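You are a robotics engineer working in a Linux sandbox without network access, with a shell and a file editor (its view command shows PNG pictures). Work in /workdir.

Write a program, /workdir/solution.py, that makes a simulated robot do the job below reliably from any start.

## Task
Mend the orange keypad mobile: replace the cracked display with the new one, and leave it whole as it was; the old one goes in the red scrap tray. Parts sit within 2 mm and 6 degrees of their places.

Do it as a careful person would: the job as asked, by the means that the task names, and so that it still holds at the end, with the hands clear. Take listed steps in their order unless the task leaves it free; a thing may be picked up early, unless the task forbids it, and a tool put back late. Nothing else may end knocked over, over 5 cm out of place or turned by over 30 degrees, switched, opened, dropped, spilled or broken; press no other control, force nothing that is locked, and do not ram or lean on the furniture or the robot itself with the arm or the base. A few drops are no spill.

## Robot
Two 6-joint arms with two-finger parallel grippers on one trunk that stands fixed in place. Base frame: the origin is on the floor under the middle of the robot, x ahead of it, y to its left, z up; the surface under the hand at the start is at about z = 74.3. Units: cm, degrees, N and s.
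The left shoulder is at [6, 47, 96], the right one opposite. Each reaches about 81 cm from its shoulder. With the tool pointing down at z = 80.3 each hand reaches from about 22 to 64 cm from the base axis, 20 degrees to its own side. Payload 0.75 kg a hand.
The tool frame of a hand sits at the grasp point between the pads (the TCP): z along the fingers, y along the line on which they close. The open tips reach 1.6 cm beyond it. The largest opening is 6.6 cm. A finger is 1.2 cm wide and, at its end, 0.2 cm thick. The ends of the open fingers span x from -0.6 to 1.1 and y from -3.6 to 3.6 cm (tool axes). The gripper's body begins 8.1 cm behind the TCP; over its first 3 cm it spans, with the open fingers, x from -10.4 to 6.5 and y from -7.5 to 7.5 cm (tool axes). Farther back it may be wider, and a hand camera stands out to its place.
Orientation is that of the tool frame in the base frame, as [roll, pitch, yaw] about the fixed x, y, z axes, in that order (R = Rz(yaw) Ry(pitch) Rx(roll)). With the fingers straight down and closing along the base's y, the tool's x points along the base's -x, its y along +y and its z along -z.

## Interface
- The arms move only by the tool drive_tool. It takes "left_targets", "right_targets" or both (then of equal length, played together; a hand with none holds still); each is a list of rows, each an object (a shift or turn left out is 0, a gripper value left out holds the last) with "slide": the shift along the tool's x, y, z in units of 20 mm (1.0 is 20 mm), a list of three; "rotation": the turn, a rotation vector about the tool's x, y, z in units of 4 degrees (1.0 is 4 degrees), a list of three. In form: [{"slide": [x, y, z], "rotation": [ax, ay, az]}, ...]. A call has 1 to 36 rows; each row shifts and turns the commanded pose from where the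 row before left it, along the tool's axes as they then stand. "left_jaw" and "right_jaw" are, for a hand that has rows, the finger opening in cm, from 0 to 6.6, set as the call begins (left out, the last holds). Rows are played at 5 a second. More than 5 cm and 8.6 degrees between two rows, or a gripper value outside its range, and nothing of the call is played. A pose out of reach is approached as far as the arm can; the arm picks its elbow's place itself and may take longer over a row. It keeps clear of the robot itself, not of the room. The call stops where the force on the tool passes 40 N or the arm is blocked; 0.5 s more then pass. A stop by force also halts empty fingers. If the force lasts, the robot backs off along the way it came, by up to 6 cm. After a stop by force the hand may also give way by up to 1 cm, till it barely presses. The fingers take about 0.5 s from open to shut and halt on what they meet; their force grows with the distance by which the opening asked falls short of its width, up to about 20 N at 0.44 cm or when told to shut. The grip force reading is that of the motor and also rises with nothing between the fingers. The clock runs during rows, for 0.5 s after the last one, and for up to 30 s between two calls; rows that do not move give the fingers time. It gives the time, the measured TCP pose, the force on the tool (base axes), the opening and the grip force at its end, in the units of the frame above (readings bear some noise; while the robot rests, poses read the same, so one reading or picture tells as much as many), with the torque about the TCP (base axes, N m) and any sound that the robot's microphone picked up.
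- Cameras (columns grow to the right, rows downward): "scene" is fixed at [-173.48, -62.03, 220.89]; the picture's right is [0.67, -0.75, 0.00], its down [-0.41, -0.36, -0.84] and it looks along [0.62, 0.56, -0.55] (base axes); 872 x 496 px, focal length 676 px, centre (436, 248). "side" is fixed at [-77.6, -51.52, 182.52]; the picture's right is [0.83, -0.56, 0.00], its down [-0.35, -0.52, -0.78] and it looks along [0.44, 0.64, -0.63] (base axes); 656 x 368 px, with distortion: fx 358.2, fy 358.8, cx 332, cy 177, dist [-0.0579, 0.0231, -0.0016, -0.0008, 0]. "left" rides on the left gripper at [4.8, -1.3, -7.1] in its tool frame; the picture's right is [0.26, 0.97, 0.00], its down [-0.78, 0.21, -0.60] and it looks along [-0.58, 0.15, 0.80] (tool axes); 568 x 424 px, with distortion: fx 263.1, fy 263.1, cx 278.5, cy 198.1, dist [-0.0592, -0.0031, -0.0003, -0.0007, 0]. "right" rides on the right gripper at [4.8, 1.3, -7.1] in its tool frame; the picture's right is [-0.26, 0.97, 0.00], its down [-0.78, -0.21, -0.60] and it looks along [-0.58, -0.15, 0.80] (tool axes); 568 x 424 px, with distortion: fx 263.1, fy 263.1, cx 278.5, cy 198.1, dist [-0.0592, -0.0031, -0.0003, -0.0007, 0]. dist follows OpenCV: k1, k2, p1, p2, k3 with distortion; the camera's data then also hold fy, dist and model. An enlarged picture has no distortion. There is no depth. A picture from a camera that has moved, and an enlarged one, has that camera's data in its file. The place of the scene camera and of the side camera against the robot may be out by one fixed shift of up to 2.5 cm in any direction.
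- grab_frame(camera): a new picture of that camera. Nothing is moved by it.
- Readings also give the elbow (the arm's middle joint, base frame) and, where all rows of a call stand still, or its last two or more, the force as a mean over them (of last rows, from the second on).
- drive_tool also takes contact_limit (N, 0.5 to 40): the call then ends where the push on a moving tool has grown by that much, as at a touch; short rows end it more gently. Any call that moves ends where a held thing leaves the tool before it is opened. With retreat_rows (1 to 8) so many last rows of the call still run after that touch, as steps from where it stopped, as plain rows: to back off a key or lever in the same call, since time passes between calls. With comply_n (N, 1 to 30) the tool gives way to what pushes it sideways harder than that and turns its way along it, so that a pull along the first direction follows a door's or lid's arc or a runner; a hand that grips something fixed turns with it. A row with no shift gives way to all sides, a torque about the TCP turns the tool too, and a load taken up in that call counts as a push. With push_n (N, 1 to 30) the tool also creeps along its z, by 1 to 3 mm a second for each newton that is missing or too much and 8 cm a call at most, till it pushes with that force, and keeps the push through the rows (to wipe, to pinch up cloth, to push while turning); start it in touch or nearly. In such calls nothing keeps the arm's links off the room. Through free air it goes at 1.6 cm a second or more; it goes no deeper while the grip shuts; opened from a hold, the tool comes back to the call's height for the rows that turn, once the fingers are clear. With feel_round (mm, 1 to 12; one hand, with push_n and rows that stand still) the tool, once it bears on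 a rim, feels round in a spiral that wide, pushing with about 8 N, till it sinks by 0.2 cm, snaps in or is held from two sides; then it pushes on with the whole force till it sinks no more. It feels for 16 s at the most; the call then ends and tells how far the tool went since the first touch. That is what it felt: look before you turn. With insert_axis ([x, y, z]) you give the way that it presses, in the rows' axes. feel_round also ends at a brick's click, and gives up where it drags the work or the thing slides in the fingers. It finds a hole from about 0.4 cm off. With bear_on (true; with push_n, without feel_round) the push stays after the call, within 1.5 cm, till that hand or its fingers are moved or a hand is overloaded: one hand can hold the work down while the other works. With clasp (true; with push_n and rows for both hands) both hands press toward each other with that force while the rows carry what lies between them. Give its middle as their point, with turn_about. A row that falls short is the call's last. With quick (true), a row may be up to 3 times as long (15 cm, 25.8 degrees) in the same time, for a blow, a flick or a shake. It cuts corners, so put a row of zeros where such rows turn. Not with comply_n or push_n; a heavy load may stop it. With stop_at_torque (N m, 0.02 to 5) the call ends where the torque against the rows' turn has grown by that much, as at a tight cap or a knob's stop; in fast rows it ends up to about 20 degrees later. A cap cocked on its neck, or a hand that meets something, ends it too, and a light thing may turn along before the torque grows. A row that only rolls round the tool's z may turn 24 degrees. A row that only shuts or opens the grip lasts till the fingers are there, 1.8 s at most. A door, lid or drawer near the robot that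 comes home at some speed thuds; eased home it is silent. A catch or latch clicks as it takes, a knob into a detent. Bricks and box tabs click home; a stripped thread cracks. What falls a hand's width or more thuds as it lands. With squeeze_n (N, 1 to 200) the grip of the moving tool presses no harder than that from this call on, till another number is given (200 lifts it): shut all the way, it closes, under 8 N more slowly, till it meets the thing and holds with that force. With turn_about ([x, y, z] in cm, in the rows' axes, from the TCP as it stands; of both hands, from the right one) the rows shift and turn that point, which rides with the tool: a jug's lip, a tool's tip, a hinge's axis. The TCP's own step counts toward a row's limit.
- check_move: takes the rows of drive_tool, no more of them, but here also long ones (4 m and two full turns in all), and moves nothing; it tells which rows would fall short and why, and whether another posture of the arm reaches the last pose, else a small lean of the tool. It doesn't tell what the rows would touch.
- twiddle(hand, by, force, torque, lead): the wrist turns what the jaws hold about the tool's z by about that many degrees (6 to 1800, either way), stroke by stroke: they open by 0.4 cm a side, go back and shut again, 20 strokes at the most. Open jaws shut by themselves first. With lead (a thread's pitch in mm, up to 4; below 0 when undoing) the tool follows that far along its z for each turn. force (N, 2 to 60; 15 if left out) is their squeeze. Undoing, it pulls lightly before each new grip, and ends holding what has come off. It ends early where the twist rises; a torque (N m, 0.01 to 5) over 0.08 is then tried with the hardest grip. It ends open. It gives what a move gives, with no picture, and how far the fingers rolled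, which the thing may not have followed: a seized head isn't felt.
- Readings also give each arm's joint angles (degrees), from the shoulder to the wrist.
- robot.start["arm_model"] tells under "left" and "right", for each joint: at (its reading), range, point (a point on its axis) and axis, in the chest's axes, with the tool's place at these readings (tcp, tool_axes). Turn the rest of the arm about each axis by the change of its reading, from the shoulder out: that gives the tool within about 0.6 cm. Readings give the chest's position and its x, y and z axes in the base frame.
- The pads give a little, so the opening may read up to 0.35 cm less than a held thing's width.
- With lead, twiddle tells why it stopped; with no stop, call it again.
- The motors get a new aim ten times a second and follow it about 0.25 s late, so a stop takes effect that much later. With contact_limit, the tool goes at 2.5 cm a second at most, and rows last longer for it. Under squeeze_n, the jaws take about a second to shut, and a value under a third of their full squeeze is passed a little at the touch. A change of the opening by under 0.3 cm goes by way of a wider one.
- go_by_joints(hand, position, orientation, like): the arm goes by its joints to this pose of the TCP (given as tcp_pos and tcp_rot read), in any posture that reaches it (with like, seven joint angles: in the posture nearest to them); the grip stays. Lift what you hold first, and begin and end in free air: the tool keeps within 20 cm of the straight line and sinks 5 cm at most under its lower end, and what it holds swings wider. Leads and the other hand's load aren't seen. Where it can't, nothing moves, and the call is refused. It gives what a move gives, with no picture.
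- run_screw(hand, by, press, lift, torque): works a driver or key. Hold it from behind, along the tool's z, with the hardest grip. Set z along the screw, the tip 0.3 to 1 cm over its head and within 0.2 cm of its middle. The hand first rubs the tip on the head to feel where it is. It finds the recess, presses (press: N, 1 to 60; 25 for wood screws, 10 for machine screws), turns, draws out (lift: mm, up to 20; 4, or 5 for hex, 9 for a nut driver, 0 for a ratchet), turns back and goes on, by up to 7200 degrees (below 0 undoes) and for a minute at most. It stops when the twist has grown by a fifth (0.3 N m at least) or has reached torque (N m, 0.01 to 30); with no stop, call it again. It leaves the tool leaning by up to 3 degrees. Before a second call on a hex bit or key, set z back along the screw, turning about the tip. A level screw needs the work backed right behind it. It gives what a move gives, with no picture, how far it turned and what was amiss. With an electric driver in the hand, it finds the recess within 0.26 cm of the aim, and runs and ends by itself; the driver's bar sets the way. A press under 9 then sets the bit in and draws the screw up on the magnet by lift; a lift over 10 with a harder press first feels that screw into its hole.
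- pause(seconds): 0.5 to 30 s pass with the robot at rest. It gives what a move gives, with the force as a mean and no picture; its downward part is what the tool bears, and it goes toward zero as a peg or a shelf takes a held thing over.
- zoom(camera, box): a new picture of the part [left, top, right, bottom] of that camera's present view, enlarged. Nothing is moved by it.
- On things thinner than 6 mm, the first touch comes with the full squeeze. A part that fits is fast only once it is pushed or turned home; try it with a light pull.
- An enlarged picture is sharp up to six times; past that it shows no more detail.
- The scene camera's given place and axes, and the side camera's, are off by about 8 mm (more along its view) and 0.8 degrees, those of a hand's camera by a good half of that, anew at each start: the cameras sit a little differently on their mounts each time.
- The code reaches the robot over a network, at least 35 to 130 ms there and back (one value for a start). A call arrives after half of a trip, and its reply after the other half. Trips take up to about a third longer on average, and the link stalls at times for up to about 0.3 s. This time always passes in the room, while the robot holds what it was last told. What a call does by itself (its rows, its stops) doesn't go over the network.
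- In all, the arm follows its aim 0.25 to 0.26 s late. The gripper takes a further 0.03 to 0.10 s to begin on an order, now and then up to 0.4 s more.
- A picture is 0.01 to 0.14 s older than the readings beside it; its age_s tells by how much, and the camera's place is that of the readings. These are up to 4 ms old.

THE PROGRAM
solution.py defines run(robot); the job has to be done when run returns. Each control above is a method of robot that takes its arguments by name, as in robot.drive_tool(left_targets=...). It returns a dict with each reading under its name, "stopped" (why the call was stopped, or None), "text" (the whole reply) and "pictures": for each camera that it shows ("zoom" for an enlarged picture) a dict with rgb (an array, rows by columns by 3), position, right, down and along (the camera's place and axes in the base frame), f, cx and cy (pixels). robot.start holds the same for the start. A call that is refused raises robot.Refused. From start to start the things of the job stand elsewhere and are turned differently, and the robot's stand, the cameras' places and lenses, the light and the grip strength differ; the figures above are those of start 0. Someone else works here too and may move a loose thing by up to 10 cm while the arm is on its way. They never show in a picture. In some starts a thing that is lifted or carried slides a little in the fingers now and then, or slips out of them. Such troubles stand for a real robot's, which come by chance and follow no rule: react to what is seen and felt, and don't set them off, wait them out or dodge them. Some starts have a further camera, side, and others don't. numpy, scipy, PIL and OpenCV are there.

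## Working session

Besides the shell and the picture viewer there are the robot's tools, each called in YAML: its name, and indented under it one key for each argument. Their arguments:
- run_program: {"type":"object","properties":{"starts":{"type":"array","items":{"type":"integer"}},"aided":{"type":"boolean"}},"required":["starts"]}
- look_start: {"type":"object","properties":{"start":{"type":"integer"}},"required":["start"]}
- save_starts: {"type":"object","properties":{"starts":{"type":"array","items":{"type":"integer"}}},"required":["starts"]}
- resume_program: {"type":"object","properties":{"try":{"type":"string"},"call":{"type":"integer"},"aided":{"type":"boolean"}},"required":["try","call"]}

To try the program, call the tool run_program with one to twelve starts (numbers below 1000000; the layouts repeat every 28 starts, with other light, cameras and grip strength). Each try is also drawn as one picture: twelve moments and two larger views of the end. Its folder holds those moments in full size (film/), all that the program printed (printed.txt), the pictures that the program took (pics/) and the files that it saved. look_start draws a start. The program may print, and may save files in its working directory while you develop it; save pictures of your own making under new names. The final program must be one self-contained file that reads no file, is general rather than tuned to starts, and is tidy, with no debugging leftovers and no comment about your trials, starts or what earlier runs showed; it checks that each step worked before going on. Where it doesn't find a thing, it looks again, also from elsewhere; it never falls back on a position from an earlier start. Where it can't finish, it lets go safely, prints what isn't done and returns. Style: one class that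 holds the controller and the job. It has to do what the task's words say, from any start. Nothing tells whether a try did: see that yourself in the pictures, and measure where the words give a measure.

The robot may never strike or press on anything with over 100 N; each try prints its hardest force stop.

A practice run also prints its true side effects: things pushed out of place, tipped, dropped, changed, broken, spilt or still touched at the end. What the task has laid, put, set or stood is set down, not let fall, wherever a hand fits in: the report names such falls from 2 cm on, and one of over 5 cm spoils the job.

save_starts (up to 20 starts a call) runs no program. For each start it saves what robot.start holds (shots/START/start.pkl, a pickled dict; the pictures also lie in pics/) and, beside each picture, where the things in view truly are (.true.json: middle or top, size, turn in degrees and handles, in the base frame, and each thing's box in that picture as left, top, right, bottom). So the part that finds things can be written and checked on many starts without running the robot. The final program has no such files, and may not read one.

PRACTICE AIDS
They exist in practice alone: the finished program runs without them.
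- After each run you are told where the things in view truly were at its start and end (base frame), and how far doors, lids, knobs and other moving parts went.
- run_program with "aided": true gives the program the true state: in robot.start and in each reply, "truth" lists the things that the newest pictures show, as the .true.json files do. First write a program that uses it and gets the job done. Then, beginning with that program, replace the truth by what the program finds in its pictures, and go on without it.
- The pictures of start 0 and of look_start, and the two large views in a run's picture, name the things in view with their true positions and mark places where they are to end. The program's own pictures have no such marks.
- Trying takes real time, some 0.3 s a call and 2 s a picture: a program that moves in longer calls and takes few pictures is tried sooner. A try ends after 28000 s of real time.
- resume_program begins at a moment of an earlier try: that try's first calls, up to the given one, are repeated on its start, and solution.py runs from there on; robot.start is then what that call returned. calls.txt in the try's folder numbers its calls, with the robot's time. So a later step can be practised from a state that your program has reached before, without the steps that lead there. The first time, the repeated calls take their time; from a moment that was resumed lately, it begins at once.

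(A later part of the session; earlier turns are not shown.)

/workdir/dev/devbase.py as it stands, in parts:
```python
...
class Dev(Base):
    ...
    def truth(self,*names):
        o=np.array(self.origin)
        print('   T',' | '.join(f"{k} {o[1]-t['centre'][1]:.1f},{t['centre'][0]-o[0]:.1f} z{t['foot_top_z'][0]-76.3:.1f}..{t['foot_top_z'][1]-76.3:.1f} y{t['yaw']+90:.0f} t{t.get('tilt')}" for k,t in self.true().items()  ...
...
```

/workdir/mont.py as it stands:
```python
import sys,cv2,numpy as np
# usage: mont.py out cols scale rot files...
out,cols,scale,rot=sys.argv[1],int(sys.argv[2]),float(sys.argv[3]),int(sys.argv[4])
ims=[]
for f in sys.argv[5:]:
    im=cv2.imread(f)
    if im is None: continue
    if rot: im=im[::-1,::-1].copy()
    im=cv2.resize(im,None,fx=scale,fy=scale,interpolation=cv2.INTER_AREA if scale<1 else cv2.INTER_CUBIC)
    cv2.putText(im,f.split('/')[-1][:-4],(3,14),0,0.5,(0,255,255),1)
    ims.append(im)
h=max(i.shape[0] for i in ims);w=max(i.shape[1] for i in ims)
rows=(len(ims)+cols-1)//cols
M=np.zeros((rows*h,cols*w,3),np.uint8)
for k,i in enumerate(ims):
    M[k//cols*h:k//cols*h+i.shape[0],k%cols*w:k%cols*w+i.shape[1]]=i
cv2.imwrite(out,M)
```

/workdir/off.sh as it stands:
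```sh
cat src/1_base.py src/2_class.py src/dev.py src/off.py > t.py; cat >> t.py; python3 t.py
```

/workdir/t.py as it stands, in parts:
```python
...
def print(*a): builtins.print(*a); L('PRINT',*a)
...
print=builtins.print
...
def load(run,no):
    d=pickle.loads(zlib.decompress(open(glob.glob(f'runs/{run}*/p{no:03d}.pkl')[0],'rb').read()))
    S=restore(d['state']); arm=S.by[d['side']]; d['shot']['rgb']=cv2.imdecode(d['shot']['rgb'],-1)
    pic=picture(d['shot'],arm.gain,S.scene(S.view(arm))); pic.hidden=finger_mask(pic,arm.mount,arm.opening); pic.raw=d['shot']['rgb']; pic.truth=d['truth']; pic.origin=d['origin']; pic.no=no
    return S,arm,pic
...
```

```bash
cd /workdir && sed -n '/== pick cover/,/== pick old from loose t=358/p' runs/029*/log.txt | sed 's/  */ /g' | cut -c1-190
```

```text
== pick cover from seat t=80.4 call 35 cpu 31 left at [0. 0. 0.4] dir 0 lean 15 cost 0.0
 p16 fix l ok 679/688 jump [ 0. 0.06 0.06 0.04 0.07 -0.05] tip [ 0.08 -0.2 3.84]
 settle 7 [ 0.06 0.1 0.09 0.49 -0.6 -0.04]
 shut w 5.34 tip [0.04 0.04 1.98]
 ! 96.0 None ['heard: pop']
 p17 see cover ok sh1.00 n475 col0.41 [-0.15 -0.02 2.32 -0.14 0.67 -0.2 ] d [-0.02 0.02 -0.08 0.06 0.18 -0.12] TRUE -0.1,0.0 z2.3..3.3 y0 t1
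 held w 5.34 grasp off [-0.07 -0.03 -0.16 -0.24 0.59 0.07] clicks 1
 carry to [-1.5 -8.75 -2. 0. 0. 0. ]
 p18 fix l ok 103/117 jump [ 0.03 -0. -0.01 0.03 0.01 -0.03] tip [-1.53 -8.93 0.16]
 p19 see cover ok sh1.00 n475 col0.40 [-1.59 -8.95 -0.38 -0.39 0.12 0.1 ] d [ 0.01 0. 0.01 -0.06 -0.08 0.02] TRUE -1.6,-9.0 z-0.5..0.5 y0 t1
 settle 2 [-0.01 -0.12 0.03 -0.46 0.34 -0. ]
 let go [-1.52 -8.88 -2.02 -0.46 0.34 -0. ] F [-2.8, 3.1, 3.4]
 p20 see cover ok sh1.00 n493 col0.38 [-1.51 -8.88 -2.04 0.02 0.01 -0.02] d [ 0. -0.01 -0.02 0.48 -0.34 -0.02] TRUE -1.5,-8.9 z-2.0..-1.1 y0 t0
== pick battery from seat t=105.7 call 56 cpu 35 left at [0. 0. 0.69] dir 0 lean 15 cost 0.0
 p21 fix l ok 387/406 jump [ 0. 0.01 0.03 -0.14 0.02 0.02] tip [-3.15 -0.19 3.27]
 settle 5 [-0.02 -0.04 -0.01 -0.31 -0.01 0.12]
 shut w 3.92 tip [-2.9 0.07 1.67]
 ! 117.5 None ['heard: pop']
 p22 see battery ok sh0.89 n160 col0.50 [-2.81 0.04 2.13 -0.22 1.37 -0.03] d [-0.04 0.03 -0.02 -0.41 1.28 0.15] TRUE -2.8,0.0 z2.2..3.2 y0 t0
 held w 3.92 grasp off [ 0.04 -0.03 0. -0.1 1.29 -0.07] clicks 0
 carry to [ 9.75 -8. -2. 0. 0. 0. ]
 p23 fix l FAILED 4/27 jump [0. 0. 0. 0. 0. 0.] tip [ 9.4 -8.36 0.12]
 p24 see battery ok sh0.96 n174 col0.54 [ 9.46 -8.39 -0.55 -0.18 -0.09 -0.09] d [ 0.01 0.01 0.02 0.02 -0.48 -0.09] TRUE 9.5,-8.3 z-0.6..0.6 y0 t1
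 settle 6 [ 0.01 0.07 0.12 0.78 -0.4 0.19]
 let go [ 9.77 -7.92 -1.93 0.78 -0.4 0.19] F [-2.7, 3.6, 3.2]
 p25 see battery ok sh0.98 n202 col0.48 [ 9.75 -7.94 -2.03 -0.15 0.39 0.2 ] d [-0.02 -0.02 -0.1 -0.93 0.79 0. ] TRUE 9.8,-7.8 z-2.0..-1.0 y0 t0
== pick speaker from seat t=131.2 call 79 cpu 37 right at [0. 0. 0.67] dir 180 lean 15 cost 0.7
 p26 fix r FAILED 47/478 jump [0. 0. 0. 0. 0. 0.] tip [3.47 0.08 3.61]
 p27 fix r ok 444/599 jump [-0.56 0.06 -0.05 -0.02 -0.46 -0.08] tip [2.91 0.13 3.56]
 settle 5 [-0.03 0.04 -0.05 0.31 0.32 -0.19]
 shut w 2.89 tip [ 3.32 -0.01 1.64]
 p28 see speaker ok sh0.81 n92 col0.42 [ 3.52 -0.01 2.14 -0.24 -0.89 0.72] d [-0.06 -0.01 0.05 -0.16 -0.58 0.7 ] TRUE 3.5,-0.1 z2.1..3.2 y1 t0
 held w 2.89 grasp off [ 0.01 -0.01 0.08 -0.46 -0.9 0.89] clicks 0
 carry to [11.25 -1.25 -2. 0. 0. 0. ]
 p29 fix r ok 73/86 jump [ 0.11 0.05 0.09 0.12 0.07 -0.09] tip [11.42 -1.2 1.35]
 p30 see speaker ok sh0.86 n97 col0.54 [11.4 -1.2 0.77 0.02 0.94 0.01] d [-0.02 0. 0.01 0.01 0.85 0.12] TRUE 11.4,-1.3 z0.7..1.7 y0 t1
 settle 5 [ 0.18 -0.07 0.11 -0.31 -0.56 -0.07]
 let go [11.44 -1.32 -1.94 -0.31 -0.56 -0.07] F [-3.0, -2.3, 6.8]
 p31 see speaker ok sh0.91 n118 col0.77 [11.48 -1.33 -2. -0.11 -0.92 -0.22] d [ 0.04 -0.01 -0.06 0.21 -0.36 -0.16] TRUE 11.5,-1.3 z-2.0..-1.0 y0 t0
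== pick camera from seat t=164.7 call 103 cpu 42 right at [-0.08 0. 0.67] dir 180 lean 15 cost 0.0
 p32 fix r ok 193/317 jump [-0.05 -0.04 -0.06 -0.22 -0.28 0.22] tip [ 5.3 -0.46 3.23]
 settle 6 [ 0.04 -0.02 0.01 0.41 0.58 0.13]
 shut w 1.11 tip [ 5.24 -0.03 1.69]
 p33 see camera ok sh0.98 n83 col0.67 [ 5.29 0.01 1.99 0.18 1.61 -0.22] d [ 0.02 -0.05 0.01 0.34 1.93 0.04] TRUE 5.3,0.0 z2.0..3.0 y0 t2
 held w 1.11 grasp off [-0.1 -0.02 -0.01 -0.06 1.44 -0.19] clicks 0
 carry to [ 9. 6.25 -2. 0. 0. 0. ]
 p34 fix r ok 98/202 jump [-0.01 0.07 0.11 0.56 0.24 0.04] tip [9.21 6.4 0.28]
 p35 see camera ok sh0.94 n78 col0.73 [ 9.24 6.38 -0.4 0.24 -1.71 0.35] d [ 0.03 -0. -0. -0.01 -1.67 0.34] TRUE 9.3,6.3 z-0.4..0.6 y0 t2
 settle 2 [ 0.26 -0.18 0.06 -0.89 -0.46 0.16]
 let go [ 9.27 6.06 -1.99 -0.89 -0.46 0.16] F [-5.5, -5.6, 2.9]
 p36 see camera ok sh0.89 n86 col0.77 [ 9.3 6.04 -2.01 -0.96 -0.22 0.72] d [ 0.03 -0.02 -0.02 -0.06 0.23 0.57] TRUE 9.3,6.0 z-2.0..-1.1 y0 t0
== pick frame from seat t=187.1 call 123 cpu 44 left at [0. 0. 0.6] dir 0 lean 15 cost 0.7
 p37 fix l FAILED 196/507 jump [0. 0. 0. 0. 0. 0.] tip [-0.19 -0.29 2.55]
 p38 fix l ok 241/487 jump [-0.27 -0.11 -0.5 0.62 0.85 -2.69] tip [-0.46 -0.4 2.05]
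 settle 6 [ 0.06 0.04 0.04 0.24 -0.6 -0.04]
 shut w 5.38 tip [0.05 0.04 0.92]
 p39 see frame ok sh0.81 n199 col0.53 [-0.16 -0.09 1.2 -1.58 0.47 0.49] d [ 0.01 -0.01 0.05 -1.27 -0.01 0.17] TRUE 0.1,0.0 z1.5..3.3 y3 t4
 held w 5.38 grasp off [-0.05 -0.05 0.06 -1.51 0.6 0.21] clicks 0
 carry to [-5.25 8.5 -2. 0. 0. 0. ]
 p40 fix l FAILED 33/115 jump [0. 0. 0. 0. 0. 0.] tip [-5.33 8.3 0.25]
 p41 see frame ok sh0.93 n277 col0.37 [-5.36 8.25 -0.32 -1.53 0.27 -0.1 ] d [ 0.01 -0.02 -0.02 -1.33 0.31 -0.2 ] TRUE -5.1,8.4 z0.0..1.8 y3 t3
 settle 2 [-0.21 -0.23 -0.1 -0.57 0.41 0.09]
 let go [-5.47 8.27 -2.15 -0.57 0.41 0.09] F [-1.7, 1.1, 1.9]
 p42 see frame ok sh0.95 n342 col0.40 [-5.46 8.27 -2.51 0.28 0.9 0.28] d [ 0.01 0.01 -0.36 0.85 0.49 0.2 ] TRUE -5.2,8.4 z-2.0..-0.6 y3 t0
== pick board from seat t=217.4 call 145 cpu 49 left at [1.2 0. 0.28] dir 0 lean 15 cost 0.0
 p43 fix l ok 229/524 jump [ 0.07 -0.03 -0.05 -1.1 0.6 1.83] tip [ 1.42 -0.56 3.1 ]
 settle 6 [-0.02 -0.04 0.03 0.17 -0.03 0.26]
 shut w 0.0 tip [ 1.12 -0.08 1.11]
PRINT Trying again: the fingers missed the main board.
== pick board from seat t=233.9 call 158 cpu 50 left at [1.2 0. 0.28] dir 0 lean 15 cost 0.0
 p44 fix l ok 265/542 jump [ 0.05 0.02 -0.01 -0.22 0.33 0.16] tip [ 1.12 -0.23 3.15]
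 settle 7 [ 0.01 0.05 0.15 0.42 -0.22 -0.15]
 shut w 0.0 tip [1.17 0. 1.25]
PRINT Trying again: the fingers missed the main board.
== pick board from seat t=249.7 call 172 cpu 51 left at [1.2 0. 0.28] dir 0 lean 15 cost 0.0
 p45 fix l FAILED 218/561 jump [0. 0. 0. 0. 0. 0.] tip [1.24 0.01 3.25]
 p46 fix l ok 316/580 jump [ 0.13 0.09 0.33 0.47 -0.94 0.45] tip [1.37 0.1 3.58]
 settle 9 [-0.04 -0.22 -0.14 -0.24 -0.03 -0.1 ]
 shut w 2.99 tip [ 1.12 -0.06 1.14]
 p47 see board ok sh0.87 n132 col0.48 [-0.03 -0.18 1.86 -0.24 -1.51 -0.7 ] d [-0.01 -0.05 -0.12 0.05 -1.5 -0.71] TRUE 0.0,-0.2 z1.8..2.8 y0 t3
 held w 2.97 grasp off [ 0.07 0.01 -0.07 0.3 -1.47 -0.71] clicks 0
 carry to [ -3.75 -16.25 -2. 0. 0. 0. ]
 p48 fix l FAILED 0/0 jump [0. 0. 0. 0. 0. 0.] tip [ -2.51 -16.42 -0.07]
 p49 see board ok sh0.59 n90 col0.19 [ -3.63 -16.41 -0.4 0.25 -0.1 0.24] d [ 0.02 0.02 -0.01 0.16 0.13 -0.02] TRUE -3.6,-16.4 z-0.4..0.4 y1 t1
 p49 see board ok sh0.56 n85 col0.18 [ -3.62 -16.41 -0.37 0.33 -0.18 0.28] d [0.02 0.02 0.02 0.24 0.06 0.02] TRUE -3.6,-16.4 z-0.4..0.4 y1 t1
 settle 2 [-0.08 -0.31 -0.15 -0.42 0.71 -0.1 ]
 let go [ -3.84 -16.57 -2.18 -0.42 0.71 -0.1 ] F [-2.6, 7.1, 5.4]
 p50 see board ok sh0.93 n127 col0.21 [ -3.85 -16.55 -2.18 -0.11 1.13 -0.1 ] d [-0.01 0.01 0.01 0.31 0.43 0.01] TRUE -3.8,-16.6 z-2.0..-1.6 y0 t0
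== pick old from seat t=276.7 call 196 cpu 54 right at [0. 0. 0.13] dir 180 lean 10 cost 1.1
 p51 fix r ok 409/502 jump [ 0.03 -0.09 -0.09 0.02 -0.1 -0.19] tip [ 3.52 -0.27 2.31]
 settle 7 [-0.16 0.17 -0.02 0.46 0.75 0.04]
 shut w 4.09 tip [2.98 0.09 0.42]
 p52 see old ok sh0.99 n173 col0.25 [ 3.32 -0.05 1.25 -0.74 0.05 0.27] d [-0.06 0.08 0.06 -0.36 0.27 0.11] TRUE 3.4,-0.1 z1.2..1.8 y0 t0
 held w 4.09 grasp off [ 0.16 -0.01 0.06 -0.61 -0.57 -0.07] clicks 0
 carry to [20.06 -6.22 -1.65 -0.05 -0.01 -1.21]
 p53 fix r FAILED 0/0 jump [0. 0. 0. 0. 0. 0.] tip [20.25 -6.61 1.52]
 p53 see tray BAD sh0.28 n12 col-0.02 [20.24 -4.14 1.98 0.01 0.11 -1.33] d [ 0.14 2.08 4.04 0.06 0.12 -0.12] TRUE 20.1,-6.2 z-2.0..0.4 y179 t0
PRINT Trying again: the tray is not where it was.
 carry to [20.25 -6.5 -2. 0. 0. 0. ]
 p54 fix r FAILED 0/0 jump [0. 0. 0. 0. 0. 0.] tip [20.37 -6.67 -0.43]
 p55 see old ok sh0.82 n151 col0.27 [20.53 -6.68 -0.49 -0.45 -0.51 0.01] d [ 0. -0. 0. -0.08 -0.21 -0.02] TRUE 20.6,-6.7 z-0.6..0.0 y0 t1
 settle 5 [-0.23 0.1 0.51 0.06 0.83 0.01]
 let go [20.02 -6.4 -1.54 0.06 0.83 0.01] F [-1.1, -1.7, 15.8]
 p56 see old ok sh0.95 n210 col0.41 [20.1 -6.5 -1.55 -0.55 0.18 -0.15] d [ 0.08 -0.1 -0. -0.61 -0.64 -0.17] TRUE 20.1,-6.4 z-1.6..-1.1 y0 t0
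 p57 fix r FAILED 0/0 jump [0. 0. 0. 0. 0. 0.] tip [18.63 -4.96 7.47]
 p58 see tray BAD sh0.47 n54 col0.05 [19.72 -5.88 -1. -0.25 -0.21 -0.72] d [-0.53 0.62 1. -0.25 -0.21 -0.72] TRUE 20.2,-6.4 z-2.0..0.4 y179 t0
 p59 fix r FAILED 0/4 jump [0. 0. 0. 0. 0. 0.] tip [17.53 -3.67 15.1 ]
 p60 fix r FAILED 3/8 jump [0. 0. 0. 0. 0. 0.] tip [15.53 -8.86 13.31]
 p61 see tray ok sh0.62 n55 col0.19 [19.67 -6.23 -1. -0.28 -0.09 -1.03] d [-0.58 0.02 1. -0.28 -0.09 -1.03] TRUE 20.2,-6.4 z-2.0..0.4 y179 t0
PRINT Trying again: there is no way to move the cracked display.
 p62 fix r FAILED 0/0 jump [0. 0. 0. 0. 0. 0.] tip [18.75 -5.13 7.36]
 p63 see old BAD sh0.00 n0 col0.54 [20.2 -6.46 -0.6 0. 0. 0. ] d [ 0.2 -0.21 0.2 0. 0. 0. ] TRUE 20.1,-6.4 z-1.6..-1.1 y0 t0
 p63 see old BAD sh0.43 n93 col0.52 [19.94 -6.34 -0.66 -3.37 3.47 -0.93] d [-0.06 -0.09 0.14 -3.37 3.47 -0.93] TRUE 20.1,-6.4 z-1.6..-1.1 y0 t0
 p63 see old BAD sh0.41 n87 col0.42 [ 20.19 -6.54 -0.61 -0.25 0.05 179.88] d [ 0.19 -0.29 0.19 -0.25 0.05 179.88] TRUE 20.1,-6.4 z-1.6..-1.1 y0 t0
 p63 see old BAD sh0.44 n95 col0.41 [ 20.21 -6.38 -0.72 2.47 -14.64 -179.31] d [ 0.21 -0.13 0.08 2.47 -14.64 -179.31] TRUE 20.1,-6.4 z-1.6..-1.1 y0 t0
 p64 see old BAD sh0.04 n8 col0.35 [19.96 -6.2 0.02 -0.01 0. 40.47] d [ 1.03 1.57 2.02 -0. 0.01 -9.53] TRUE 20.1,-6.4 z-1.6..-1.1 y0 t0
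 p64 see old BAD sh0.06 n14 col0.37 [20.01 -6.2 -0.33 -5.25 8.83 39.73] d [ 1.06 1.53 1.67 -1.01 10.03 -10.14] TRUE 20.1,-6.4 z-1.6..-1.1 y0 t0
 p64 see old BAD sh0.05 n9 col0.03 [ 20.13 -8.83 -0. -0.01 0.01 -120.82] d [ -0.87 -0.25 2. -0.01 0.02 -170.82] TRUE 20.1,-6.4 z-1.6..-1.1 y0 t0
 p64 see old BAD sh0.04 n9 col0.30 [ 20.16 -6.3 0.16 -8.27 15.96 -139.53] d [ 1.08 1.35 2.16 0.86 -20.48 168.45] TRUE 20.1,-6.4 z-1.6..-1.1 y0 t0
 p65 see old BAD sh0.21 n45 col0.35 [ 21.32 -6.54 -0.62 0.01 0.03 179.77] d [ 0.17 0.07 -0.42 0.02 -0.01 9.77] TRUE 20.1,-6.4 z-1.6..-1.1 y0 t0
 p65 see old BAD sh0.24 n50 col0.31 [ 21.62 -6.54 -0.3 -0.2 2.69 179.72] d [-0.12 0.02 -0.1 1.7 0.28 9.74] TRUE 20.1,-6.4 z-1.6..-1.1 y0 t0
 p65 see old BAD sh0.00 n0 col0.42 [20.62 -6.64 -0.6 -0. 0. -6. ] d [ 0.84 0.29 -0.4 0. 0. -176. ] TRUE 20.1,-6.4 z-1.6..-1.1 y0 t0
 p65 see old BAD sh0.26 n53 col0.43 [20.59 -6.55 -0.56 -1.4 -0.88 -0.17] d [ 0.88 0.2 -0.36 -1.48 1.96 -170.16] TRUE 20.1,-6.4 z-1.6..-1.1 y0 t0
 p66 fix r FAILED 0/6 jump [0. 0. 0. 0. 0. 0.] tip [17.43 -3.99 15. ]
 p67 see old BAD sh0.00 n0 col0.36 [20.09 -6.34 -0.6 0. 0. -0. ] d [ 0.09 -0.09 0.2 0. 0. -0. ] TRUE 20.1,-6.4 z-1.6..-1.1 y0 t0
 p67 see old BAD sh0.00 n0 col0.37 [20.12 -6.37 -0.8 0. 0. -0. ] d [ 0.12 -0.12 -0. 0. 0. -0. ] TRUE 20.1,-6.4 z-1.6..-1.1 y0 t0
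 p67 see old BAD sh0.00 n0 col0.30 [ 19.97 -6.34 -0.6 0. -0. 180. ] d [ -0.03 -0.09 0.2 0. -0. 180. ] TRUE 20.1,-6.4 z-1.6..-1.1 y0 t0
 p67 see old ok sh0.56 n115 col0.30 [ 19.91 -6.2 -0.21 5.18 5.19 178.93] d [ -0.09 0.05 0.59 5.18 5.19 178.93] TRUE 20.1,-6.4 z-1.6..-1.1 y0 t0
== pick old from loose t=346.3 call 244 cpu 81 right at [0. 0. 0.17] dir 180 lean 15 cost 0.0
 p68 fix r ok 399/446 jump [ 0.58 -0.07 0.03 -0.36 0.16 -0.16] tip [20.81 -6.26 3.06]
 p69 see old BAD sh0.41 n88 col0.48 [ 20.11 -6.35 -0.63 0.51 -0.1 179.63] d [-0.23 0.12 -0.41 -3.39 2.98 0.56] TRUE 20.1,-6.4 z-1.6..-1.1 y0 t0
 p69 see old ok sh0.56 n63 col0.55 [ 20.11 -6.47 -1.13 0.36 -11.87 179.18] d [ -0.26 0.21 -0.91 -10.91 3.01 0.72] TRUE 20.1,-6.4 z-1.6..-1.1 y0 t0
== pick old from loose t=358.0 call 247 cpu 83 right at [ 0. -1.2 0.17] dir 90 lean 15 cost 6.5
```

```bash
cd /workdir && python3 mont.py m.png 3 0.8 0 runs/029*/v021fix.jpg runs/029*/v022battery.jpg runs/029*/v027fix.jpg runs/029*/v032fix.jpg runs/029*/v037fix.jpg runs/029*/v038fix.jpg && sh off.sh <<'E'
for n in (21,22,26,28,32,33,37,39): 
    S,arm,pic=load('029',n); t=pic.truth.get('frame'); print(n,t and (t['centre'],t['foot_top_z'],t['yaw'],t.get('tilt')))
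E
```

```text
21 ([45.0, 4.0, 77.3], [76.6, 78.1], -90.0, 0)
22 ([45.0, 4.0, 77.5], [76.8, 78.2], -90.0, 0)
26 ([45.0, 4.0, 77.5], [76.8, 78.2], -90.0, 0)
28 ([45.0, 4.0, 77.5], [76.8, 78.2], -91.0, 0)
32 ([45.0, 4.0, 77.5], [76.8, 78.2], -91.0, 0)
33 ([45.0, 3.9, 78.2], [77.0, 79.4], -90.0, 11)
37 ([45.1, 3.7, 77.9], [76.9, 78.8], -87.0, 4)
39 ([45.0, 3.9, 78.7], [77.8, 79.6], -87.0, 4)
```

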